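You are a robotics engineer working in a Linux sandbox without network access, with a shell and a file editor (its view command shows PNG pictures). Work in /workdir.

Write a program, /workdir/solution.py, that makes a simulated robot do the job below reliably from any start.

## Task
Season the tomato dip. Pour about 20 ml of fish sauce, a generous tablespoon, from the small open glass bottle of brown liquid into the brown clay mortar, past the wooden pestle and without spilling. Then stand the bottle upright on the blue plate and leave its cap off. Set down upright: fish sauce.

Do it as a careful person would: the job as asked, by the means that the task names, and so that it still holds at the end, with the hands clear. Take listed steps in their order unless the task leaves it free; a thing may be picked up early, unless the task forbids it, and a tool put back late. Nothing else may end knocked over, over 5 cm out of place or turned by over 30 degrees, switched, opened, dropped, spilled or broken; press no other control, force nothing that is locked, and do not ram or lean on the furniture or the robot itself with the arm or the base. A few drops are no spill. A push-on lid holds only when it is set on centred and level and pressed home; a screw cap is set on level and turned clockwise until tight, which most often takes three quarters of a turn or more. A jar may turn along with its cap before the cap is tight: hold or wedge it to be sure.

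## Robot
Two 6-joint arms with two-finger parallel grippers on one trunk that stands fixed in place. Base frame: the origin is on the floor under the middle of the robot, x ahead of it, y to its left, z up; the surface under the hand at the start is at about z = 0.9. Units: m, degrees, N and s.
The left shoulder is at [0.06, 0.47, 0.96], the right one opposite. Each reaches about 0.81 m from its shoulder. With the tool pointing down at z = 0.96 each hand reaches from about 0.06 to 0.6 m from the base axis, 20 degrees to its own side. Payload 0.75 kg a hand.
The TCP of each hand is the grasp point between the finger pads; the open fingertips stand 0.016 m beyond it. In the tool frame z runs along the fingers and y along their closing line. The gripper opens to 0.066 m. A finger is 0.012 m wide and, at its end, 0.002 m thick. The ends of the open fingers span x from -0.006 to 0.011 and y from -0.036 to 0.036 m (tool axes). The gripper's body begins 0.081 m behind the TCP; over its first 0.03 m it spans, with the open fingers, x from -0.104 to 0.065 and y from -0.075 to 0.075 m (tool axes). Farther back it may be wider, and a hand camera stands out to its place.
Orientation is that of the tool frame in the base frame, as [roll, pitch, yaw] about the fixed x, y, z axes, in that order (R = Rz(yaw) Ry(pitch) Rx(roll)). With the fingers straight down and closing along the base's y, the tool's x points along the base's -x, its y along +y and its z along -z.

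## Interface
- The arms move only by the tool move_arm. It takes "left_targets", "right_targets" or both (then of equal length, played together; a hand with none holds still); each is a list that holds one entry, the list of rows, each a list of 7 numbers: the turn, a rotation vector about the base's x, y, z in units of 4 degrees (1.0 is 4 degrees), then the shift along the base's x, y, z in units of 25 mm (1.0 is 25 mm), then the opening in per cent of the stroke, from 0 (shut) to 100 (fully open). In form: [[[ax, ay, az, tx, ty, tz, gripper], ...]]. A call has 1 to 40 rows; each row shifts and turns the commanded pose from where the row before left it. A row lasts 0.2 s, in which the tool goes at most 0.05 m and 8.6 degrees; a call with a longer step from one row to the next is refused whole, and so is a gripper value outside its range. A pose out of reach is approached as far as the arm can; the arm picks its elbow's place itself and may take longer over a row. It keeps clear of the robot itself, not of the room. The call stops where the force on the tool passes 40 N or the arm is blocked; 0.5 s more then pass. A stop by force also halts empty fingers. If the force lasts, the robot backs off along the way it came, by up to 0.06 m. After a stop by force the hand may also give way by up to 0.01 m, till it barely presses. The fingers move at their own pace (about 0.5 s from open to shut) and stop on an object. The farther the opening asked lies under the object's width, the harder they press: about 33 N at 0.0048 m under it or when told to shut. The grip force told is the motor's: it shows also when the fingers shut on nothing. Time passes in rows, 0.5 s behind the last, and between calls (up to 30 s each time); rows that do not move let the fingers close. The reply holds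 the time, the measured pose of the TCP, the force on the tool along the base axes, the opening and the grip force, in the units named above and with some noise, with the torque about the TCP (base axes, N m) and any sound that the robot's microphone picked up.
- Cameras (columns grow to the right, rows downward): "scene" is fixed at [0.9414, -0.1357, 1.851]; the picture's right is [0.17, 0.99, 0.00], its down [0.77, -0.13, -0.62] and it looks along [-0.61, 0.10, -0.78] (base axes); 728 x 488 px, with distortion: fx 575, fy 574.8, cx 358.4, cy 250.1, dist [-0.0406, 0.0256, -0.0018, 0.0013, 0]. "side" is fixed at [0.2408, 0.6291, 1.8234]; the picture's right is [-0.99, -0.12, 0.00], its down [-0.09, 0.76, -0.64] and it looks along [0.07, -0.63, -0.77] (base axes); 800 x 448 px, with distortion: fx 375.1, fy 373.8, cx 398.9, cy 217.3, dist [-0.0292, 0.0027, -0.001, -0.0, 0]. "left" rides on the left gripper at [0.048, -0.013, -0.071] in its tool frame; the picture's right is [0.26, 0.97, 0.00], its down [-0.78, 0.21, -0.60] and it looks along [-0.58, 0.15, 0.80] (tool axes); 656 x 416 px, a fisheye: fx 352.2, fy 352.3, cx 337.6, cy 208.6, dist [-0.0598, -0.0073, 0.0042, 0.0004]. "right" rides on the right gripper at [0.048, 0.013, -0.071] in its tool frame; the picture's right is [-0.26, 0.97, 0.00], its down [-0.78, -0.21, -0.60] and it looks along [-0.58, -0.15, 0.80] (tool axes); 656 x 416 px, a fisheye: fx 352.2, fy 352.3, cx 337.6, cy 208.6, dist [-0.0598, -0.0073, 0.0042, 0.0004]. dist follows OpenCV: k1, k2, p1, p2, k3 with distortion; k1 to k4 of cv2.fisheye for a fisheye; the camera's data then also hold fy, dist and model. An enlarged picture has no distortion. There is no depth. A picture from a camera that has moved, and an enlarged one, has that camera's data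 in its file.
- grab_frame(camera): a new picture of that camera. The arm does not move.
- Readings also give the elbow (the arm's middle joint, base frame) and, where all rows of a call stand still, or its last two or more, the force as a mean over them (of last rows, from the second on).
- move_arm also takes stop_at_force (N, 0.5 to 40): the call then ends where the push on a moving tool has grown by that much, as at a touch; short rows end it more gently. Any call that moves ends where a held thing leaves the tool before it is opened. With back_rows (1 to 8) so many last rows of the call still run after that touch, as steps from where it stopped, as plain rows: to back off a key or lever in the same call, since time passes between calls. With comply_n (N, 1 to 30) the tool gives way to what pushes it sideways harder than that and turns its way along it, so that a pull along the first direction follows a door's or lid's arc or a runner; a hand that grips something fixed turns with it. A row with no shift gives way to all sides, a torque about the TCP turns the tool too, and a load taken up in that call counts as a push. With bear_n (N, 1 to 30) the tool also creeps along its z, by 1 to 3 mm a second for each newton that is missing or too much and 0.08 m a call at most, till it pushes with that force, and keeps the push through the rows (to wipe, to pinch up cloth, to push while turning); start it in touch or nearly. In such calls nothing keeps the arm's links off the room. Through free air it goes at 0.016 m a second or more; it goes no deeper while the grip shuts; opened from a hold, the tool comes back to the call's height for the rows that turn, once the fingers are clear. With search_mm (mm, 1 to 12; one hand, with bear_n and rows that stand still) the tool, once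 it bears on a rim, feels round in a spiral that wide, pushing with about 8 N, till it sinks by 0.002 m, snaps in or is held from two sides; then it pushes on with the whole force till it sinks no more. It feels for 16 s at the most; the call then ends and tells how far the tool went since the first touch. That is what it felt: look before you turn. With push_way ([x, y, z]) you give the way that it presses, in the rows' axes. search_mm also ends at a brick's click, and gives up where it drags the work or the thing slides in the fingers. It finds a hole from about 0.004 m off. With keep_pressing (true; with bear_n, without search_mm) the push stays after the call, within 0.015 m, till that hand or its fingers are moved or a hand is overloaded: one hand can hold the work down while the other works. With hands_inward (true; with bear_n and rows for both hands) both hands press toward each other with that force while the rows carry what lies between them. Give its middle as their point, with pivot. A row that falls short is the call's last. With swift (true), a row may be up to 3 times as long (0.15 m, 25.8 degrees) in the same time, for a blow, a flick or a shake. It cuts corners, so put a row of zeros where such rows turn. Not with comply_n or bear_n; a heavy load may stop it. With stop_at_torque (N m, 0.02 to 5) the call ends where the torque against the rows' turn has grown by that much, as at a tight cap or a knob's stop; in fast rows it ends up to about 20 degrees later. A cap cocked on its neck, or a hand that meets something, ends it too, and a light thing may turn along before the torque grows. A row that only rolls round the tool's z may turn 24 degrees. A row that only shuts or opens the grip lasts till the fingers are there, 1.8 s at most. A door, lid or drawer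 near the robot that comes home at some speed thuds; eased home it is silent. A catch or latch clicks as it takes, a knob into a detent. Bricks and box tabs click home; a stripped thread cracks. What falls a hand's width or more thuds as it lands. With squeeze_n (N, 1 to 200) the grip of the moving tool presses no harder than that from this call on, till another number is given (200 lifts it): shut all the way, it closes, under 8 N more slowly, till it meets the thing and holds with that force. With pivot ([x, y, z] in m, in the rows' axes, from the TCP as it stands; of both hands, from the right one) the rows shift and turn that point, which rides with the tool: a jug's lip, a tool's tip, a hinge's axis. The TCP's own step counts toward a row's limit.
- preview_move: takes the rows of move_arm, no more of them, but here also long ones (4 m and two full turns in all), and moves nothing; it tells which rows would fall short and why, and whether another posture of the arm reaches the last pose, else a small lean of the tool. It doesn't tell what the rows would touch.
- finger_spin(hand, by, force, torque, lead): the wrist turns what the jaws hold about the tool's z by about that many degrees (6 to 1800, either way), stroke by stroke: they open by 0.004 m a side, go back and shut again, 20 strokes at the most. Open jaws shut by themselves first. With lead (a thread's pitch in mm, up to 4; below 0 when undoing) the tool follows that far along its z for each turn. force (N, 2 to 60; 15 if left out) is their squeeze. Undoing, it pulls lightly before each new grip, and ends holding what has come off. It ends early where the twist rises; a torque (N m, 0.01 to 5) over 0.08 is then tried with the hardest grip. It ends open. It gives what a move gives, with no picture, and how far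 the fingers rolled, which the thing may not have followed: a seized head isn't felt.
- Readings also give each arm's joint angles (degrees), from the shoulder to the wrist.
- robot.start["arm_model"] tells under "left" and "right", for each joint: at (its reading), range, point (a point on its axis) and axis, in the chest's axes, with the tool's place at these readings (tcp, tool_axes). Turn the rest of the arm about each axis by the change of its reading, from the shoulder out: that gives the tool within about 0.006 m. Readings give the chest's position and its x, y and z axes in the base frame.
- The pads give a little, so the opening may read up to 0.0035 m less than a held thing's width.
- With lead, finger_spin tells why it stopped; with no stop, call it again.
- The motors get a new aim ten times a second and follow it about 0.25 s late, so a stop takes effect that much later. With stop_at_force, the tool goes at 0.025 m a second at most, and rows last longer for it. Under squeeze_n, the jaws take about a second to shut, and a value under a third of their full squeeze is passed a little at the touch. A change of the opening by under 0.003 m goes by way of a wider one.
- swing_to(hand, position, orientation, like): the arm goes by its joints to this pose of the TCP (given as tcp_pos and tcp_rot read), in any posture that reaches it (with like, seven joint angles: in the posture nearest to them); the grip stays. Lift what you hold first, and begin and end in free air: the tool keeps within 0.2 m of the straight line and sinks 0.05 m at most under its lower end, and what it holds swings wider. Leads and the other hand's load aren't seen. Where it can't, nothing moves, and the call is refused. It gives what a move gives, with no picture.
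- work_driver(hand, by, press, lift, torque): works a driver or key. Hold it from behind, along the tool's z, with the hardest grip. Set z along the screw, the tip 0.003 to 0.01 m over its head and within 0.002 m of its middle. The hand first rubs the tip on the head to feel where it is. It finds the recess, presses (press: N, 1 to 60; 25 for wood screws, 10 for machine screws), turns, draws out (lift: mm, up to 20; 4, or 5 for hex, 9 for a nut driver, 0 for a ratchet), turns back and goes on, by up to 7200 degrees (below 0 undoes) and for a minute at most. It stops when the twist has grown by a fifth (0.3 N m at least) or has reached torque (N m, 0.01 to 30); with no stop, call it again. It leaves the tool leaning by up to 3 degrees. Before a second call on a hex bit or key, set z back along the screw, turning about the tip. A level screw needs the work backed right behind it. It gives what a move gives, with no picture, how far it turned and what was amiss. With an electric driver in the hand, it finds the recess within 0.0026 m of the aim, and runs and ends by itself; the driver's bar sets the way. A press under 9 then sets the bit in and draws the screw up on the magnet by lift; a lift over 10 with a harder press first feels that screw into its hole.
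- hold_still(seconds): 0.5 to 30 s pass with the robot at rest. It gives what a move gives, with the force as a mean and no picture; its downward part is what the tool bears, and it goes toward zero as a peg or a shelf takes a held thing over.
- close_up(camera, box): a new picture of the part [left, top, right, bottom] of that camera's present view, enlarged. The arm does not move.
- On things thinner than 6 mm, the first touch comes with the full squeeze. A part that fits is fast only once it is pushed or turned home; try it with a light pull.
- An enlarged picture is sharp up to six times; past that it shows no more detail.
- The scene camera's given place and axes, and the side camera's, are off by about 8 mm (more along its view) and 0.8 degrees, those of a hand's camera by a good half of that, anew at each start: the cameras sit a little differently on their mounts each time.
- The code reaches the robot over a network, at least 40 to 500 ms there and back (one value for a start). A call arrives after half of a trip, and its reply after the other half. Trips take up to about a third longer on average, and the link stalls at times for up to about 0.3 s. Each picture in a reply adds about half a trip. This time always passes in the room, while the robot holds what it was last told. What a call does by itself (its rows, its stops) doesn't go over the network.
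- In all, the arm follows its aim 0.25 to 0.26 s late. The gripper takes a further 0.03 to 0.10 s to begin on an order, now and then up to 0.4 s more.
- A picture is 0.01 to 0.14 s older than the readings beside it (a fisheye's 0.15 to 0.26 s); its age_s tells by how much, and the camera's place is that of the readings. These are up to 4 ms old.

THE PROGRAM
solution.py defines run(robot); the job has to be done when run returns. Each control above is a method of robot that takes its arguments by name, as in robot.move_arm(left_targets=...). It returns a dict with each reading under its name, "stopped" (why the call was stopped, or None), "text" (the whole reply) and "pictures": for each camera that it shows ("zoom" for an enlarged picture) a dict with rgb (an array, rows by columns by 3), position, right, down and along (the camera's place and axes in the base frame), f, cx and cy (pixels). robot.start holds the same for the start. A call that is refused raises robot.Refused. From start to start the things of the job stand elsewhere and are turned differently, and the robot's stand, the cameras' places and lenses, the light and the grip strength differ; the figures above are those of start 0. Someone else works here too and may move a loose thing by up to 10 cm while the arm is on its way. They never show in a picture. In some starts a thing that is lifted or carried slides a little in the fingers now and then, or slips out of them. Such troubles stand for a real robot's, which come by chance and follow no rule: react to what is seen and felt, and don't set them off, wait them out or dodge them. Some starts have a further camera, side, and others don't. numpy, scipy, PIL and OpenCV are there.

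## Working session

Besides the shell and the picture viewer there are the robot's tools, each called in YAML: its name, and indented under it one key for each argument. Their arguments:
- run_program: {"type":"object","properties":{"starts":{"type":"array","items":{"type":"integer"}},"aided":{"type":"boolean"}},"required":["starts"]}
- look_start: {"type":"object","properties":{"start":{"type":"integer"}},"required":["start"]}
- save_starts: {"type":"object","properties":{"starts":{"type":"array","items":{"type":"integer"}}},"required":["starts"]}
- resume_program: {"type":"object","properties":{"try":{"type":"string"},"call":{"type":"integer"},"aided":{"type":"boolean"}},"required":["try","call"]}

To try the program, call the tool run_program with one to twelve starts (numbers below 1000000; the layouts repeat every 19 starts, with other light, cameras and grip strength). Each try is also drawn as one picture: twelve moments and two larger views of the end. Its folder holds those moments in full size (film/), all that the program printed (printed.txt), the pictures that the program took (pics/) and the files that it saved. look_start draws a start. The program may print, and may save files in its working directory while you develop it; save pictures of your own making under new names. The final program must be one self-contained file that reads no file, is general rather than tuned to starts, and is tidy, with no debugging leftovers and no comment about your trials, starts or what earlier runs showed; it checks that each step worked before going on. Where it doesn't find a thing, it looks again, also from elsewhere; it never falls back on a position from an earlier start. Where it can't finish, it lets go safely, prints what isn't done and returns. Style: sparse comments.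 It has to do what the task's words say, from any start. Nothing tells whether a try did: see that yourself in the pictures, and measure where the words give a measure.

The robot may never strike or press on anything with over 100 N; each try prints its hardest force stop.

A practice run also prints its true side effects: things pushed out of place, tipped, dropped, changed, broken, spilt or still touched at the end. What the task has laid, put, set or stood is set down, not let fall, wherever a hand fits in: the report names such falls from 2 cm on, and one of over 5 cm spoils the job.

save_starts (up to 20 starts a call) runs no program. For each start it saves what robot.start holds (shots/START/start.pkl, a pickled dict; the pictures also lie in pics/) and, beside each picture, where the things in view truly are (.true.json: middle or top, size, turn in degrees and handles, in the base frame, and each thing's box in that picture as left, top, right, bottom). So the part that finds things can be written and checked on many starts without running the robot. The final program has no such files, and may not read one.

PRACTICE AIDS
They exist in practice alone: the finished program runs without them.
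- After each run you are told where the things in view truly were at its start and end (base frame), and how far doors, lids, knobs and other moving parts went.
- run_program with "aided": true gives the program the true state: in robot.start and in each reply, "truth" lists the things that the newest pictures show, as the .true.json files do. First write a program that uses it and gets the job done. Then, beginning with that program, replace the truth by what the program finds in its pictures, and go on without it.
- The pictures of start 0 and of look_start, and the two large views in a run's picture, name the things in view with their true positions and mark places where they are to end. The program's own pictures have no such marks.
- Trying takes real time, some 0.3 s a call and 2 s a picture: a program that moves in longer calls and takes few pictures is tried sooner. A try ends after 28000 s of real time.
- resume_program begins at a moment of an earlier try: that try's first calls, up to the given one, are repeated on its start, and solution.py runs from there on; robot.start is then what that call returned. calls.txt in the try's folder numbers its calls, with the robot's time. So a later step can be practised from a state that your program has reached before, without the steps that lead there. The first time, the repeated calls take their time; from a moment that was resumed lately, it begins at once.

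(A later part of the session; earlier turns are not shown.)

View /workdir/pics/a.png

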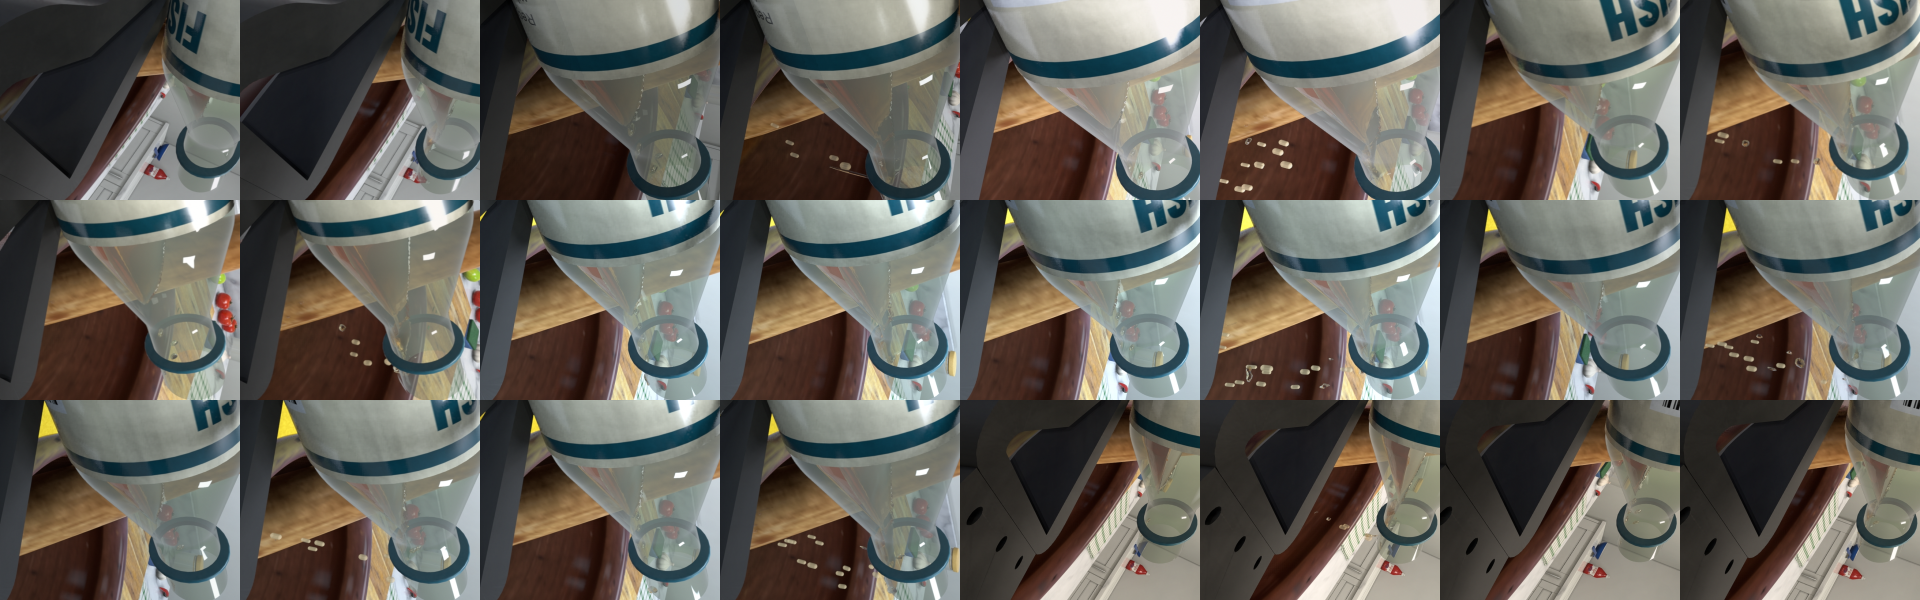

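```bash
cd /workdir && cat build.sh && wc -l src/*.py && cat src/a_head.py && cat src/d_job.py
```

```text
cd /workdir; cat src/a_head.py src/b_vision.py src/c_arm.py src/d_job.py src/z_run.py > solution.py
for f in "$@"; do cat dev/$f.py >> solution.py; done; python3 -m py_compile solution.py && wc -l solution.py
   67 src/a_head.py
  276 src/b_vision.py
  182 src/c_arm.py
  418 src/d_job.py
  153 src/z_run.py
 1096 total
"""Pour about 20 ml of fish sauce into the mortar, then stand the bottle on the blue plate."""
import itertools

import cv2
import numpy as np
from scipy.spatial.distance import cdist
from scipy.spatial.transform import Rotation as Rot

UP = np.array([0.0, 0.0, 1.0])
COUNTER = 0.9
WORK_MIDDLE, WORK_SPAN = np.array([0.47, 0.0, COUNTER]), (0.24, 0.5, 0)

# The things' shapes, in m from their foot.
BODY_R, BORE_R, RING_R = 0.026, 0.024, 0.0138
BANDS = ((0.0292, 0.034), (0.090, 0.095))
LABEL_TOP, RING_Z, MOUTH_Z, LIP_R = 0.097, 0.155, 0.173, 0.01
PLATE_R, PLATE_FLAT_R, PLATE_RIM, PLATE_FLOOR = 0.135, 0.065, 0.023, 0.009
MORTAR_R, MORTAR_H, MORTAR_FOOT_R = 0.106, 0.162, 0.062
PESTLE_R, PESTLE_LEAN, PESTLE_LENGTH = 0.025, 28, 0.3

GRIP_Z, GRIP_PITCH, STANDOFF = 0.069, 18, 0.13
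AIM_R, AIM_TURNS, POUR_HEIGHTS = 0.052, (80, -65), (0.06, 0.075, 0.09, 0.105)
DOSE_ML, SHORT_ML = 20.0, 2.5
ML_PER_M, FLOW_PER_STREAM_MM2, SLOW_FLOW = 2030.0, 0.0085, 0.7
# The sauce reaches the lip at this tilt, less one degree for so many ml in the bottle.
LAST_DROP_TILT, ML_PER_DEGREE = 96.0, 12.0


class Failed(Exception):
    pass


def unit(v):
    return v / (np.linalg.norm(v) + 1e-12)


def turn(axis, degrees):
    return Rot.from_rotvec(np.radians(degrees) * unit(np.asarray(axis, float))).as_matrix()


def angle_between(a, b):
    return np.degrees(np.arctan2(np.linalg.norm(np.cross(a, b)), a @ b))


def turn_onto(a, b):
    return turn(np.cross(a, b), angle_between(a, b))


def heading(azimuth):
    return np.array([np.cos(np.radians(azimuth)), np.sin(np.radians(azimuth)), 0.0])


def side_grip(azimuth):
    """Tool axes for a grip from the side, the hand camera below and looking up the bottle."""
    return turn(UP, azimuth) @ turn([0, 1, 0], 90 + GRIP_PITCH)


def box_grid(centre, span, step):
    axes = [np.arange(-round(s / step), round(s / step) + 1) * step for s in span]
    return centre + np.stack(np.meshgrid(*axes, indexing='ij'), -1).reshape(-1, 3)


def pestle_axis(mortar, azimuth, n):
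    way = heading(azimuth) * np.sin(np.radians(PESTLE_LEAN)) + UP * np.cos(np.radians(PESTLE_LEAN))
    return mortar + 0.025 * UP - 0.005 * heading(azimuth) + np.linspace(0.02, PESTLE_LENGTH - 0.01, n)[:, None] * way


def bottle_balls(foot, axis):
    return np.array([[*(foot + z * axis), r] for z, r in (
        (0.024, 0.03), (0.05, 0.029), (0.08, 0.029), (0.105, 0.026), (0.135, 0.018), (0.163, 0.015))])


def gap_between(a, b):
    return (cdist(a[:, :3], b[:, :3]) - a[:, 3:] - b[:, 3]).min()


def overall(margins):
    """One mark for a set of margins, led by the smallest; below zero none will do."""
    margins = np.array(margins)
    return -np.log(np.exp(-3 * margins).mean()) / 3 if margins.min() > 0 else -np.inf


class Job:
    def __init__(self, robot):
        self.robot = robot
        self.arms = [Arm(robot, 'left'), Arm(robot, 'right')]
        self.eyes = {arm: Camera(robot, arm.hand, arm) for arm in self.arms}
        self.fixed = [Camera(robot, name) for name in ('scene', 'side') if name in robot.start['pictures']]
        self.counter = COUNTER
        self.bottle = self.mortar = self.plate = self.pestle = None
        self.pestle_votes = 0
        self.arm = self.held = self.taken_from = None
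        self.full = self.last_tilt = None
        self.poured, self.blind_pours, self.dosed = 0.0, 0, False

    def other(self, arm):
        return self.arms[arm is self.arms[0]]

    # Finding things

    @staticmethod
    def spot_bottle(camera, near, span):
        if max(span) > 0.07:
            near, span = search_bottle(camera.frame(), near, span)[0], (0.015, 0.015, 0)
        pic = camera.zoom(near + 0.09 * UP, 0.1 + max(span))
        foot, _, fits = fit_bottle(pic, *search_bottle(pic, near, span, step=0.002), 1.0, (0.01, 0.01, 0.0003))
        return foot, max(fits[2], fits[:2].min(), fits.mean() * (fits[2] > 0.3))

    @staticmethod
    def spot_mortar(camera, near, span):
        return find_mortar(camera.frame(), near, span)

    @staticmethod
    def spot_plate(camera, near, span):
        return find_plate(camera.frame(), near, span)

    def locate(self, name, near=WORK_MIDDLE, span=WORK_SPAN):
        """Where the bottle, mortar or plate stands: from the fixed cameras, else from a free hand's."""
        spot, near = getattr(self, 'spot_' + name), np.array([*near[:2], self.counter])
        sightings = []
        for camera in itertools.chain(self.fixed, self.other_views(near, 2)):
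            sightings.append(spot(camera, near, span))
            place, seen = max(sightings, key=lambda s: s[1])
            if seen > (0.6 if len(sightings) < len(self.fixed) else 0.35):
                setattr(self, name, place)
                if camera.arm:
                    self.go_home(camera.arm)
                return
        raise Failed(f'the {name} was not found')

    def locate_again(self, name):
        self.locate(name, getattr(self, name), (0.15, 0.15, 0))

    def has_moved(self, name):
        """Look again with the hand in the way: only a clear shift replaces what is known."""
        before = getattr(self, name)
        self.locate_again(name)
        if np.linalg.norm(getattr(self, name) - before) > 0.022:
            return True
        setattr(self, name, before)
        return False

    def other_views(self, place, count):
        for arm in sorted(self.arms, key=lambda a: np.linalg.norm(a.shoulder - place)):
            if not self.load(arm):
                self.go_home(arm)
                for _ in self.viewpoints(arm, place + 0.08 * UP, (0.42, 0.5), self.obstacles(arm), count):
                    yield self.eyes[arm]
                self.go_home(arm)

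    def locate_pestle(self):
        """Which way the pestle leans. One view alone leaves that in doubt."""
        azimuths, more = np.arange(0, 360, 5), self.other_views(self.mortar, 1) if len(self.fixed) < 2 else []
        for pic in (camera.frame() for camera in itertools.chain(self.fixed, more)):
            self.pestle_votes += pestle_scores(pic, find_mortar(pic, self.mortar, (0.06, 0.06, 0))[0], azimuths)
        self.pestle = azimuths[self.pestle_votes.argmax()]

    def survey(self):
        self.locate('mortar')
        self.locate_pestle()
        self.locate('plate')
        self.locate('bottle')

    def align_cameras(self):
        """Shift the fixed cameras so that they see the standing bottle where the hand finds it."""
        self.counter, blind = self.bottle[2], []
        for camera in self.fixed:
            foot, seen = self.spot_bottle(camera, self.bottle, (0.06, 0.06, 0))
            if seen > 0.35:
                camera.place = camera.place + self.bottle - foot
                camera.unsure = unit(self.bottle + 0.1 * UP - camera.place)
            else:
                blind.append(camera)
        self.fixed.sort(key=lambda camera: camera in blind)

    def sight(self, arm, foot, axis, span):
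        """The bottle's foot and axis from the arm's own camera, or None."""
        eye, best, seen = self.eyes[arm], 0, None
        for reach, step in ((0.016, 0.002), (span, 0.004)):
            pic = eye.frame() if reach > 0.05 else eye.zoom(foot + 0.095 * axis, 0.062 + reach)
            near, leaning = search_bottle(pic, foot, (reach, reach, min(reach, 0.04)), axis, (-6, -3, 0, 3, 6), step)
            near, leaning, fits = fit_bottle(pic, near, leaning, 6.0)
            # The lettering can pass for a poorly seen lower band.
            mark = max(fits[0], 0.3) + fits[1] + fits[2]
            if fits[0] + fits[1] > 0.4 and fits[2] > 0.3 and mark > best:
                best, seen = mark, (near, leaning)
                if fits[0] > 0.3:
                    break
        return seen

    # Planning

    def load(self, arm):
        return [bottle_balls(*self.held)] if arm is self.arm and self.held else []

    def obstacles(self, arm):
        """The other arm, and the bottle where it stands."""
        other, stands = self.other(arm), self.bottle is not None and not self.held
        return [other.balls(other.q, self.load(other))] + [bottle_balls(self.bottle, UP) for _ in range(stands)]

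    def pestle_balls(self):
        return np.column_stack([pestle_axis(self.mortar, self.pestle, 12), [PESTLE_R] * 12])

    def clearance(self, balls, others=()):
        X, r = balls[:, :3], balls[:, 3]
        floor, gaps = self.counter, [gap_between(balls, other) for other in others]
        if self.plate is not None:
            floor = floor + PLATE_RIM * (np.linalg.norm((X - self.plate)[:, :2], axis=1) < PLATE_R + 0.5 * r)
        if self.pestle is not None:
            d = X - self.mortar
            beside = np.hypot(d[:, 0], d[:, 1]) - np.interp(d[:, 2], (0, 0.11), (MORTAR_FOOT_R, MORTAR_R))
            gaps += [(np.hypot(beside.clip(0), (d[:, 2] - MORTAR_H).clip(0)) - r).min(),
                     gap_between(balls, self.pestle_balls())]
        return min((X[:, 2] - floor - r).min() + 0.01, *gaps)

    def rate(self, arm, poses, load=(), margins=()):
        margins = list(margins)
        for p, R in poses:
            q = arm.ik(p, R)
            if q is None or arm.freedom(q) < 0 or q[3] * q[4] * arm.shoulder[1] < 0:
                return -np.inf
            margins += [arm.freedom(q), (self.clearance(arm.balls(q, load)) - 0.005) / 0.025]
        return overall(margins)

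    def in_hand(self):
        """The bottle's foot and axis in tool axes, as it is or will be held."""
        return self.held or (-GRIP_Z * side_grip(0)[2], side_grip(0)[2])

    def upright(self, azimuth):
        R = side_grip(azimuth)
        return turn_onto(R @ self.in_hand()[1], UP) @ R

    def plan_stand(self, arm, foot, give=0.0):
        """Mark, foot and hand azimuth for the bottle standing here, or up to give nearer to the arm."""
        plans, nearer = [], unit((arm.shoulder - foot) * [1, 1, 0])
        for azimuth, short in itertools.product(range(-90, 91, 5), np.arange(0, give + 0.001, 0.01)):
            R = self.upright(azimuth)
            p = foot + short * nearer - R @ self.in_hand()[0]
            mark = self.rate(arm, [(p, R), (p + 0.04 * UP, R), (p - STANDOFF * R[:, 2], R)])
            plans.append((mark - 15 * short, foot + short * nearer, azimuth))
        return max(plans, key=lambda plan: plan[0])

    def pour_poses(self, bearing, azimuth, way, height, swivel=0):
        """From upright beside the mortar to tipped over it; from the third on, only the wrist rolls."""
        foot, axis = self.in_hand()
        rolled = [self.upright(azimuth) @ turn(UP, way * roll) for roll in (34, 68, 96, 90)]
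        forward = unit(rolled[-1] @ axis * [1, 1, 0])
        mouth = self.mortar + AIM_R * heading(bearing) - 0.005 * forward + (MORTAR_H + height) * UP
        p = mouth - rolled[-1] @ (foot + MOUTH_Z * axis)
        beside = -0.07 * forward - 0.03 * heading(azimuth) - 0.04 * UP
        return list(zip(p + np.outer((1, 0.4, 0, 0), beside), [self.upright(azimuth + swivel)] + rolled))

    def plan_pour(self, arm):
        """The stream is to land on the bare wall beside the pestle, not on the pieces heaped behind its foot."""
        plans, load = [], [bottle_balls(*self.in_hand())]
        for plan in itertools.product(self.pestle + np.array(AIM_TURNS), range(-70, 71, 10), (1, -1), POUR_HEIGHTS):
            poses = self.pour_poses(*plan)
            detour = 3 * np.linalg.norm((poses[0][0] - self.bottle)[:2]) + 40 * (plan[3] - POUR_HEIGHTS[0])
            plans.append((self.rate(arm, poses, load) - detour, plan))
        mark, plan = max(plans, key=lambda plan: plan[0])
        # Upright, the bottle is turned toward the free hand, which reads its level.
        for swivel in -np.sign(arm.shoulder[1]) * np.arange(50, -1, -10):
            if self.rate(arm, self.pour_poses(*plan, swivel)[:1], load) > 0.6:
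                break
        return mark, (*plan, swivel)

    def plan_plate(self, arm):
        return self.plan_stand(arm, self.plate + PLATE_FLOOR * UP, PLATE_FLAT_R - BODY_R - 0.009)

    def plan_aside(self):
        """Foot and hand azimuth on the counter, as near as can be to where the bottle was taken from."""
        spots = box_grid(self.taken_from, (0.08, 0.08, 0), 0.02)
        spots = spots[np.linalg.norm(spots - self.taken_from, axis=1).argsort()]
        for arms in (self.arms if self.dosed else [self.arm], [self.arm]):
            for foot in spots:
                clear = (np.linalg.norm((foot - self.plate)[:2]) > PLATE_R + BODY_R + 0.01
                         and np.linalg.norm((foot - self.mortar)[:2]) > MORTAR_R + BODY_R + 0.01)
                if clear and all(self.plan_stand(arm, foot)[0] > 0 for arm in arms):
                    return self.plan_stand(self.arm, foot)[1:]
        raise Failed('no free place for the bottle')

    def choose_arm(self):
        """The arm for what is left to do. One that pours but can't reach the plate hands on by way of the counter."""
        options = []
        for arm, branch in itertools.product(self.arms, (1, -1)):
            arm.work_branch = branch
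            to_bottle, to_plate = self.plan_stand(arm, self.bottle)[0], self.plan_plate(arm)[0]
            marks = [to_plate, to_plate] if self.dosed else [self.plan_pour(arm)[0], max(to_plate, -1)]
            options.append((np.minimum([to_bottle, *marks], 1.2) @ [1, 2, 1], arm, branch))
        mark, arm, arm.work_branch = max(options, key=lambda option: option[0])
        if mark == -np.inf:
            raise Failed('no arm reaches both the bottle and its goal')
        return arm

    # Moving

    def swing(self, arm, q, others):
        """Go by the joints if the way is clear."""
        gaps = [self.clearance(arm.balls(step), others) for step in np.linspace(arm.q, q, 25)]
        if min(gaps) < min(0.04, gaps[0] - 0.002, gaps[-1] - 0.002):
            return False
        try:
            arm.swing(q)
        except self.robot.Refused:
            return False
        return True

    def travel(self, arm, p, R):
        """Go straight if the way is clear, else over the top."""
        self.go_home(self.other(arm))
        others, top = self.obstacles(arm), max(arm.p[2], p[2])
        overs = [[(np.r_[arm.p[:2], z], arm.R), (np.r_[p[:2], z], R)] for z in top + np.arange(0, 0.26, 0.05)]
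        for via in [[], overs[0][:1]] + overs:
            path = arm.line(via + [(p, R)])
            if path is not None:
                gaps = [self.clearance(arm.balls(q, self.load(arm)), others) for q in [arm.q] + path]
                if min(gaps) > min(0.02, gaps[0] - 0.004, gaps[-1] - 0.004):
                    arm.follow(path)
                    return arm.go(p, R)
        raise Failed('no clear way for the hand')

    def viewpoints(self, arm, target, distances, others, count):
        """Swing the arm's camera to one place after another from where it looks down on the target."""
        views, used = [], []
        for bearing, slope, distance in itertools.product(range(0, 360, 15), (1.3, 1.12), distances):
            eye = target + distance * unit(heading(bearing) + slope * UP)
            line = np.column_stack([np.linspace(eye, target, 8)[:-2], [0] * 6])
            in_sight = gap_between(line, others[0][:len(arm.HAND)]) / 0.04
            for roll, branch in itertools.product(range(0, 360, 20), (1, -1)):
                q = arm.ik(*self.eyes[arm].tool_pose(eye, target, roll), branch)
                if q is not None and arm.freedom(q) > 0:
                    room = (self.clearance(arm.balls(q), others) - 0.03) / 0.03
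                    views.append((overall([arm.freedom(q), room, in_sight]) * slope ** 6, bearing, q))
        for mark, bearing, q in sorted(views, key=lambda view: -view[0]):
            if len(used) < count and mark > 0 and all(abs(bearing - b) > 20 for b in used) and self.swing(arm, q, others):
                used.append(bearing)
                yield

    def go_home(self, arm):
        for _ in range(6):
            if arm.at_home() or self.swing(arm, arm.home, self.obstacles(arm)):
                return
            arm.move((arm.p + 0.04 * UP - 0.02 * arm.R[:, 2], arm.R))

    def back_off(self, arm, distance):
        if distance:
            arm.move((arm.p - distance * arm.R[:, 2], arm.R), step=0.012)

    # Taking and putting

    def standoff(self, arm):
        mark, _, azimuth = self.plan_stand(arm, self.bottle)
        if mark == -np.inf:
            raise Failed('the bottle is out of reach')
        R = side_grip(azimuth)
        return self.bottle + GRIP_Z * UP - STANDOFF * R[:, 2], R

    def get_ready(self, arm):
        p, R = self.standoff(arm)
        for height in np.arange(0.13, 0.35, 0.04):
            q = arm.ik(p + height * UP, R)
            if q is not None and self.swing(arm, q, self.obstacles(arm)):
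                return
        raise Failed('no clear way to the bottle')

    def close_in(self, arm):
        """Bring the open fingers round the bottle, guided by the hand camera. False if it isn't where it was."""
        p, R = self.standoff(arm)
        self.travel(arm, p, R)
        for gap, slack in ((STANDOFF, 0.02), (0.06, 0.02), (0.028, 0.012), (0, 0.008)):
            if gap < STANDOFF:
                arm.go(self.bottle + GRIP_Z * UP - gap * R[:, 2], R, 0.002, step=0.012)
            seen = self.sight(arm, self.bottle, UP, 0.12)
            if seen is None or angle_between(seen[1], UP) > 12:
                self.back_off(arm, STANDOFF - gap)
                self.locate_again('bottle')
                return False
            error = turn_onto(seen[1], UP) if gap > 0.05 else np.eye(3)
            arm.retrim(error)
            before, self.bottle = self.bottle, arm.p + error @ (seen[0] - arm.p)
            if np.linalg.norm((self.bottle - before)[:2]) > slack:
                self.back_off(arm, STANDOFF - gap)
                self.align_cameras()
                self.locate_again('mortar')
                return False
        return True

    def measure_hold(self):
        """Find how the bottle sits in the fingers, by their opening and the hand camera. True if it sits well."""
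        arm, (foot, axis) = self.arm, self.in_hand()
        if arm.width < 0.012:
            self.bottle, self.held = np.r_[(arm.p + arm.R @ foot)[:2], self.counter], None
            return False
        if arm.width < 0.04:
            foot = foot - (foot @ axis + np.interp(arm.width, (0.02, 0.04), (0.14, 0.11))) * axis
        seen = self.sight(arm, arm.p + arm.R @ foot, arm.R @ axis, 0.04)
        foot, axis = self.held = ((seen[0] - arm.p) @ arm.R, seen[1] @ arm.R) if seen else (foot, axis)
        height, outward = -foot @ axis, (foot - (foot @ axis) * axis)[2]
        return abs(height - GRIP_Z) < 0.01 and -0.03 < outward < 0.007 and angle_between(axis, side_grip(0)[2]) < 12

    def check_hold(self):
        sits_well = self.measure_hold()
        if not self.held:
            raise Failed('the bottle slipped out')
        return sits_well

    def pick(self, arm):
        self.arm = arm
        self.get_ready(arm)
        self.locate_again('bottle')
        for _ in range(6):
            if self.close_in(arm):
                self.align_cameras()
                self.taken_from = self.bottle
                arm.grip(0)
                self.held = self.in_hand()
                arm.move((arm.p + 0.035 * UP, arm.R), step=0.008)
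                if self.measure_hold():
                    return
                if self.held:
                    self.lower(np.r_[arm.p[:2], self.counter - arm.R[2] @ self.held[0]], arm.R)
                self.release()
                self.locate_again('bottle')
        raise Failed('the bottle could not be picked up')

    def lower(self, p, R):
        """Go down till the hand no longer follows because the bottle stands, as it should with the TCP at p."""
        arm, start, stalls = self.arm, self.arm.p[2], 0
        while arm.p[2] > p[2] - 0.025:
            height = arm.p[2]
            arm.move((np.r_[p[:2], height - 0.004], R), step=0.003)
            stalls = stalls + 1 if height - arm.p[2] < 0.0018 else 0
            # Joint friction stalls the hand too, above all before it has begun to sink.
            expected = arm.p[2] < min(start - 0.012, p[2] + 0.01)
            if stalls >= (3 if expected else 10) or stalls and arm.push > 20:
                return arm.move((arm.p + 0.0007 * stalls * UP, R))
        raise Failed('the bottle met no support')

    def release(self):
        arm = self.arm
        if self.held:
            self.bottle = arm.p + arm.R @ self.held[0]
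        arm.grip(100)
        self.held = None
        self.back_off(arm, STANDOFF)

    def hover(self, foot, azimuth):
        R = self.upright(azimuth)
        self.travel(self.arm, foot + 0.035 * UP - R @ self.held[0], R)
        self.check_hold()

    def set_down(self, foot, azimuth):
        R = self.upright(azimuth)
        p = foot - R @ self.held[0]
        self.arm.go(p + 0.03 * UP, R, step=0.006)
        self.lower(p, R)
        self.release()

    def stand_on_plate(self):
        for _ in range(4):
            self.locate_again('plate')
            mark, foot, azimuth = self.plan_plate(self.arm)
            if mark == -np.inf:
                raise Failed(f'the {self.arm.hand} arm does not reach the plate')
            self.hover(foot, azimuth)
            if not self.has_moved('plate'):
                return self.set_down(foot, azimuth)
        raise Failed('the plate keeps moving')

    def withdraw(self):
        """Stand what is held on the counter, and take both hands home."""
        if self.held:
            self.measure_hold()
        if self.held:
            self.level_off()
            self.has_moved('mortar')
            self.has_moved('plate')
            place = self.plan_aside()
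            self.hover(*place)
            self.set_down(*place)
        for arm in self.arms:
            if arm.opening < 100:
                arm.grip(100)
            self.go_home(arm)
```

```bash
cd /workdir && cat src/b_vision.py
```

```text
def sample(img, uv, outside=0.0):
    flat = np.nan_to_num(uv, nan=-9).clip(-9, 9999).astype(np.float32).reshape(-1, 2)
    pad = -len(flat) % 1024
    grid = np.pad(flat, ((0, pad), (0, 0))).reshape(-1, 1024, 2)
    out = cv2.remap(img, grid, None, cv2.INTER_LINEAR, borderValue=(outside,) * 4)
    return out.reshape(-1, *img.shape[2:])[:len(flat)].reshape(uv.shape[:-1] + img.shape[2:])


def project(pic, X):
    d = np.asarray(X) - pic['position']
    x, y, z = d @ pic['right'], d @ pic['down'], d @ pic['along']
    k = pic.get('dist')
    if pic.get('model') == 'fisheye':
        r = np.hypot(x, y) + 1e-9
        t = np.minimum(np.arctan2(r, z), 1.5)
        t2 = t * t
        s = t * (1 + t2 * (k[0] + t2 * (k[1] + t2 * (k[2] + t2 * k[3])))) / r
        a, b = x * s, y * s
    else:
        z = np.maximum(z, 1e-3)
        a, b = x / z, y / z
        if k is not None:
            r2 = np.minimum(a * a + b * b, 3)
            g = 1 + r2 * (k[0] + r2 * (k[1] + r2 * k[4]))
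            a, b = (a * g + 2 * k[2] * a * b + k[3] * (r2 + 2 * a * a),
                    b * g + k[2] * (r2 + 2 * b * b) + 2 * k[3] * a * b)
    return np.stack([pic['cx'] + pic['f'] * a, pic['cy'] + pic.get('fy', pic['f']) * b], -1)


def white_of(pic):
    px = pic['rgb'][::4, ::4].reshape(-1, 3).astype(float)
    top, low = px.max(1), px.min(1)
    grey = px[(top < 250) & (low > 90) & (top - low < 0.25 * top)]
    if len(grey) < 50:
        return np.ones(3)
    return np.median(grey / grey.mean(1, keepdims=True), 0)


def colours(pic, blur=0.7):
    rgb = pic['rgb'].astype(np.float32) / np.float32(pic['white'])
    return cv2.split(cv2.GaussianBlur(rgb, (0, 0), blur))


def tealness(pic):
    if 'teal' not in pic:
        r, g, b = colours(pic)
        t = (g - r - 1.5 * np.maximum(b - g - 0.6 * (g - r), 0) - 1.2 * np.maximum(g - b, 0)) / (g + 25)
        pic['teal'] = np.clip(t / 0.35, 0, 1).astype(np.float32)
    return pic['teal']


def facing(foot, axis, eye):
    """Unit vectors across the bottle, toward the eye and sideways, and the half angle in view."""
    d = eye - foot
    d = d - (d * axis).sum(-1, keepdims=True) * axis
    n = np.linalg.norm(d, axis=-1, keepdims=True) + 1e-9
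    return d / n, np.cross(axis, d / n), np.arccos(np.minimum(BODY_R / n, 0.9))


def bottle_scores(pic, teal, feet, axis, gap):
    """How well the two label bands and the neck ring show for bottles with their feet here."""
    out = []
    for F in np.array_split(feet, len(feet) // 5000 + 1):
        u, v, half = (a[:, None] for a in facing(F, axis, pic['position']))

        def at(angle, r, z):
            return sample(teal, project(pic, F[:, None] + r * (np.cos(angle) * u + np.sin(angle) * v) + z * axis))

        arc = half * np.linspace(-0.75, 0.75, 7)[:, None]
        parts = []
        for lo, hi in BANDS:
            z = (lo + hi) / 2
            parts.append(at(arc, BODY_R, z) - np.maximum(at(arc, BODY_R, z + gap), at(arc, BODY_R, z - gap)))
        arc = np.linspace(0, 2 * np.pi, 10, endpoint=False)[:, None]
        parts.append(at(arc, RING_R - 0.0012, RING_Z) - np.maximum(
            at(arc, RING_R + 0.005, RING_Z - 0.005 * np.cos(arc) * np.sign(pic['position'] @ axis - F[0] @ axis - RING_Z)),
            at(arc[:1], 0, RING_Z)))
        out.append(np.stack([np.sqrt(np.maximum(p, 0)).mean(1) for p in parts], 1))
    return np.sqrt(np.concatenate(out) + 0.01).sum(1)


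def search_bottle(pic, centre, span, axis=UP, leans=(0,), step=0.003):
    """Foot and axis of the likeliest bottle near this place."""
    px_per_m = pic['f'] / np.linalg.norm(centre + 0.1 * axis - pic['position'])
    teal = cv2.GaussianBlur(tealness(pic), (0, 0), max(0.4, 0.5 * step * px_per_m))
    feet, gap = box_grid(centre, span, step), np.clip(8 / px_per_m, 0.005, 0.008)
    band = feet[bottle_scores(pic, teal, feet, axis, gap).argmax()] + BANDS[1][0] * axis
    u, v, _ = facing(centre, axis, pic['position'])
    found = []
    for a, b in itertools.product(leans, leans):
        leaning = turn(u, a) @ turn(v, b) @ axis
        feet = box_grid(band - BANDS[1][0] * leaning, np.minimum(span, 2 * step), step / 1.5)
        scores = bottle_scores(pic, teal, feet, leaning, gap)
        found.append((scores.max(), feet[scores.argmax()], leaning))
    return max(found, key=lambda f: f[0])[1:]


def teal_edges(foot, axis, eye):
    """Points on the outlines of bands and ring, with their tangents, inward steps and part."""
    u, v, half = facing(foot, axis, eye)
    rows = []
    for part, (lo, hi) in enumerate(BANDS):
        for a in half * np.linspace(-0.85, 0.85, 15):
            out, along = np.cos(a) * u + np.sin(a) * v, np.cos(a) * v - np.sin(a) * u
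            rows += [(BODY_R * out + lo * axis, along, axis, part), (BODY_R * out + hi * axis, along, -axis, part)]
        for a in (-half[0], half[0]):
            out = np.cos(a) * u + np.sin(a) * v
            rows += [(BODY_R * out + z * axis, axis, -out, part) for z in np.linspace(lo, hi, 5)[1:4]]
    above = np.sign((eye - foot) @ axis - RING_Z)
    for a in np.linspace(0, 2 * np.pi, 28, endpoint=False):
        out, along = np.cos(a) * u + np.sin(a) * v, np.cos(a) * v - np.sin(a) * u
        z = RING_Z - 0.0007 * above * np.clip(3 * np.cos(a), -1, 1)
        rows.append((RING_R * out + z * axis, along, -out, 2))
    return (np.array(c) for c in zip(*rows))


def fit_bottle(pic, foot, axis=UP, tilt_sd=4.0, foot_sd=(0.03, 0.03, 0.03)):
    """Refine a bottle's pose on the teal edges. Returns foot, axis and the share of each part that fits."""
    teal, foot0, axis0 = tealness(pic), foot, axis
    for reach in (0.005, 0.004, 0.003, 0.002, 0.0015, 0.001, 0.001, 0.001):
        P, tangent, inward, part = teal_edges(foot, axis, pic['position'])
        X = foot + P
        uv = project(pic, X)
        scale = pic['f'] / np.linalg.norm(X - pic['position'], axis=1)
        n = (project(pic, X + 1e-4 * tangent) - uv)[:, ::-1] * [1, -1]
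        n *= np.sign((n * (project(pic, X + 1e-4 * inward) - uv)).sum(1, keepdims=True))
        n /= np.linalg.norm(n, axis=1, keepdims=True) + 1e-12
        span, gap = np.maximum(reach * scale, 2.0), np.clip(0.0006 * scale, 1.0, 3.0)
        s = np.linspace(-1, 1, 41)
        line = uv[:, None] + (span[:, None] * s)[..., None] * n[:, None]
        step = (gap[:, None] * n)[:, None]
        rise = np.nan_to_num(sample(teal, line + step, np.nan) - sample(teal, line - step, np.nan))
        best = (rise * (1 - 0.4 * s * s)).argmax(1)
        strength = rise[np.arange(len(X)), best]
        peak = np.maximum(rise - 0.7 * strength[:, None], 0) * (np.abs(s - s[best, None]) * span[:, None] < 2 * gap[:, None])
        off = span * (peak * s).sum(1) / (peak.sum(1) + 1e-9)
        e1, e2, _ = facing(foot, axis, pic['position'])
        moves = [np.broadcast_to(e, P.shape) for e in np.eye(3)] + [np.cross(e, P) for e in (e1, e2)]
        J = np.stack([((project(pic, X + 1e-5 * m) - uv) * n).sum(1) / 1e-5 for m in moves], 1)
        lean = np.cross(axis, axis0)
        prior = np.array([*(foot0 - foot), lean @ e1, lean @ e2])
        hold = 1 / np.array([*foot_sd, np.radians(tilt_sd), np.radians(tilt_sd)]) ** 2
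        sd, x = np.maximum(0.0003 * scale, 0.6), np.zeros(5)
        for _ in range(4):
            w = np.clip(strength / 0.3, 0, 1) ** 2 / (1 + ((off - J @ x) / (0.4 * span)) ** 2) / sd ** 2
            x = np.linalg.solve(J.T @ (w[:, None] * J) + np.diag(hold), J.T @ (w * off) + hold * prior)
        foot, axis = foot + x[:3], Rot.from_rotvec(x[3] * e1 + x[4] * e2).apply(axis)
    good = (strength > 0.15) & (np.abs(off - J @ x) < np.maximum(0.0006 * scale, 1.0))
    return foot, axis, np.array([good[part == k].mean() for k in range(3)])


def sauce_level(pic, foot, axis):
    """Height of the sauce along the bottle's axis and how sharp its edge is, seen on the far wall through the shoulder."""
    r, g, _ = colours(pic, 1.0)
    red = (r - g) / (r + g + 10)
    u, v, _ = facing(foot, axis, pic['position'])
    a = np.radians(np.linspace(-32, 32, 33))
    wall = BORE_R * (np.outer(np.sin(a), v) - np.outer(np.cos(a), u))
    edges, k = [(0.0, 0.0)], 12
    for slope in np.radians(np.arange(-10, 11, 2)):
        levels = np.arange(0.088, 0.03, -0.0001)
        z = levels[:, None] - wall @ UP / (axis @ UP) + slope * (wall @ v)
        X = foot + wall + z[..., None] * axis
        ray = pic['position'] - X
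        climb = (ray @ axis) / np.linalg.norm(np.cross(ray, axis), axis=-1)
        over_label = z + climb * (BORE_R + BODY_R) * np.cos(a) > LABEL_TOP + 0.0015
        strip = np.where(over_label, sample(red, project(pic, X), np.nan), np.nan)
        seen = np.isfinite(strip).sum(1) >= 8
        if seen.sum() > 150:
            strip, levels = strip[seen], levels[seen]
            wet = np.nanmean(np.clip((strip - np.nanmedian(strip[:100]) - 0.008) / 0.016, 0, 1), 1)
            mean = np.convolve(wet, np.ones(k) / k, 'valid')
            rise = mean[k:] - mean[:-k]
            edges.append((levels[rise.argmax() + k], rise.max()))
    return max(edges, key=lambda edge: edge[1])


def view_shifted(first, second):
    a, b = (cv2.cvtColor(cv2.GaussianBlur(pic['rgb'], (0, 0), 1.5), cv2.COLOR_RGB2GRAY) for pic in (first, second))
    b = cv2.convertScaleAbs(b, alpha=a.mean() / b.mean())
    corners = cv2.goodFeaturesToTrack(a, 200, 0.01, 12)
    if corners is None:
        return False
    found = cv2.calcOpticalFlowPyrLK(a, b, corners, None, winSize=(31, 31))[0]
    return np.median(np.linalg.norm(found - corners, axis=2)) > 1.1


def stream_area(first, second, lip):
    """Area in mm² that differs below the lip between two pictures from one pose: the falling sauce."""
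    a, b = (cv2.GaussianBlur(pic['rgb'].astype(np.float32), (0, 0), 1.5) for pic in (first, second))
    gain = np.median((a / (b + 1))[::4, ::4].reshape(-1, 3), 0)
    a, b = (np.minimum(img, 235 * np.minimum(gain, 1)) for img in (a, b * gain))
    near = np.ones((5, 5), np.uint8)
    change = np.maximum.reduce([a - cv2.dilate(b, near), cv2.erode(b, near) - a,
                                b - cv2.dilate(a, near), cv2.erode(a, near) - b]).max(2)
    fall = project(second, box_grid(lip - 0.036 * UP, (0.014, 0.014, 0.028), 0.014)).astype(np.int32)
    below = cv2.fillConvexPoly(np.zeros(change.shape, np.uint8), cv2.convexHull(fall), 1) > 0
    px_per_mm = second['f'] / np.linalg.norm(lip - second['position']) / 1000
    return (change[below] > 12).sum() / px_per_mm ** 2


def find_round(pic, mask, shade, arcs, centre, span):
    """Place on the counter where an outline of arcs (radius, height, angles from the eye) fits best.

    The mask finds the thing, the edges of shade refine it. Returns the place and the share of the outline seen.
    """
    def steps(img, feet, gap):
        u, v, _ = (a[:, None] for a in facing(feet, UP, pic['position']))
        edges = []
        for r, z, angles in arcs:
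            a = np.radians(angles)[:, None]
            out, mid = np.cos(a) * u + np.sin(a) * v, feet[:, None] + z * UP
            edges.append(sample(img, project(pic, mid + (r - gap) * out), np.nan)
                         - sample(img, project(pic, mid + (r + gap) * out), np.nan))
        return np.nan_to_num(np.hstack(edges))

    for gap, step in ((0.014, 0.008), (0.008, 0.003)):
        feet = box_grid(centre, span, step)
        centre, span = feet[np.maximum(steps(mask, feet, gap), 0).mean(1).argmax()], (0.015, 0.015, 0)
    seen = steps(mask, centre[None], 0.012)[0].clip(0, 1)
    feet = box_grid(centre, (0.018, 0.018, 0), 0.0015)
    sharp = [np.abs(steps(shade, feet + d * pic['unsure'], 0.003)) @ seen for d in np.linspace(-0.04, 0.04, 9)]
    return feet[np.max(sharp, 0).argmax()], seen.mean()


def find_plate(pic, centre, span):
    r, g, b = colours(pic)
    blue = b - np.maximum(g, r)
    mask = np.clip((blue / (b + 30) - 0.07) / 0.12, 0, 1)
    return find_round(pic, mask, blue, [(PLATE_R, PLATE_RIM, np.arange(0, 360, 6))], centre, span)


def find_mortar(pic, centre, span):
    r, g, b = colours(pic)
    mask = np.clip(((r - g - 1.1 * np.maximum(g - b, 0)) / (r + 20) - 0.02) / 0.07, 0, 1)
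    arcs = [(MORTAR_R - 0.002, MORTAR_H - 0.007, np.arange(70, 291, 5)), (MORTAR_FOOT_R, 0.004, np.arange(-60, 61, 12))]
    return find_round(pic, mask, g, arcs, centre, span)


def pestle_scores(pic, mortar, azimuths):
    """Length of lone wooden shaft that shows along each way the pestle may lean."""
    r, g, b = colours(pic)
    eye, rim = pic['position'], mortar + MORTAR_H * UP
    clay = np.percentile(sample(g, project(pic, box_grid(rim, (0.06, 0.06, 0), 0.005))), 25)
    wood = np.clip(np.minimum.reduce([(g - b) / (r + 20) / 0.07 - 1, (r - g) / (r + 20) / 0.06 - 1.5,
                                      g / (clay + 5) / 0.4 - 3.2, g / (r + 1) / 0.05 - 10]), 0, 1)
    scores = []
    for az in azimuths:
        X = pestle_axis(mortar, az, 28)
        across = np.cross(X[-1] - X[0], unit(eye - X[0]))
        on, beside = (np.mean([sample(wood, project(pic, X + s * unit(across))) for s in offsets], 0)
                      for offsets in ((-0.012, 0, 0.012), (-0.038, 0.038)))
        through = X + (eye - X) * ((rim[2] - X[:, 2]) / (eye[2] - X[:, 2]))[:, None]
        shows = (X[:, 2] > rim[2]) | (np.linalg.norm(through - rim, axis=1) < MORTAR_R - 0.015)
        scores.append(((on - 0.7 * beside - 0.3) * shows).mean() * (np.linalg.norm(across) + 0.04))
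    return np.array(scores)


def mount_error(pic, p, R):
    """Where the hand camera sits against its given place, in tool axes, from the outline of the open fingers."""
    grey = np.log(cv2.GaussianBlur(pic['rgb'].astype(np.float32).mean(2), (0, 0), 0.7) + 15)
    back, rows = np.linspace(0.003, 0.04, 10), []
    for s in (-1, 1):
        rows += [((-0.001 - 0.34 * b, s * (0.033 + 0.09 * b), 0.016 - b), (-1, 0, 0)) for b in back]
        rows += [((0.009 + 0.32 * b, s * (0.033 + 0.09 * b), 0.016 - b), (1, 0, 0)) for b in back[:3]]
        rows += [((x, s * 0.033, 0.016), (0, 0, 2)) for x in np.linspace(0.001, 0.007, 5)]
    edge, outward = (np.array(c) for c in zip(*rows))
    best = np.zeros(3)
    for span, step, gap in ((0.014, 0.001, 0.0015), (0.0015, 0.00025, 0.0005)):
        shifts = box_grid(best, [span] * 3, step)
        beside, on = (sample(grey, project(pic, p + (edge + s * outward - shifts[:, None]) @ R.T)) for s in (gap, -gap))
        contrast = np.clip(beside - on, 0, 1).mean(1)
        best = shifts[contrast.argmax()]
    return best if contrast.max() > 0.25 else np.zeros(3)
```

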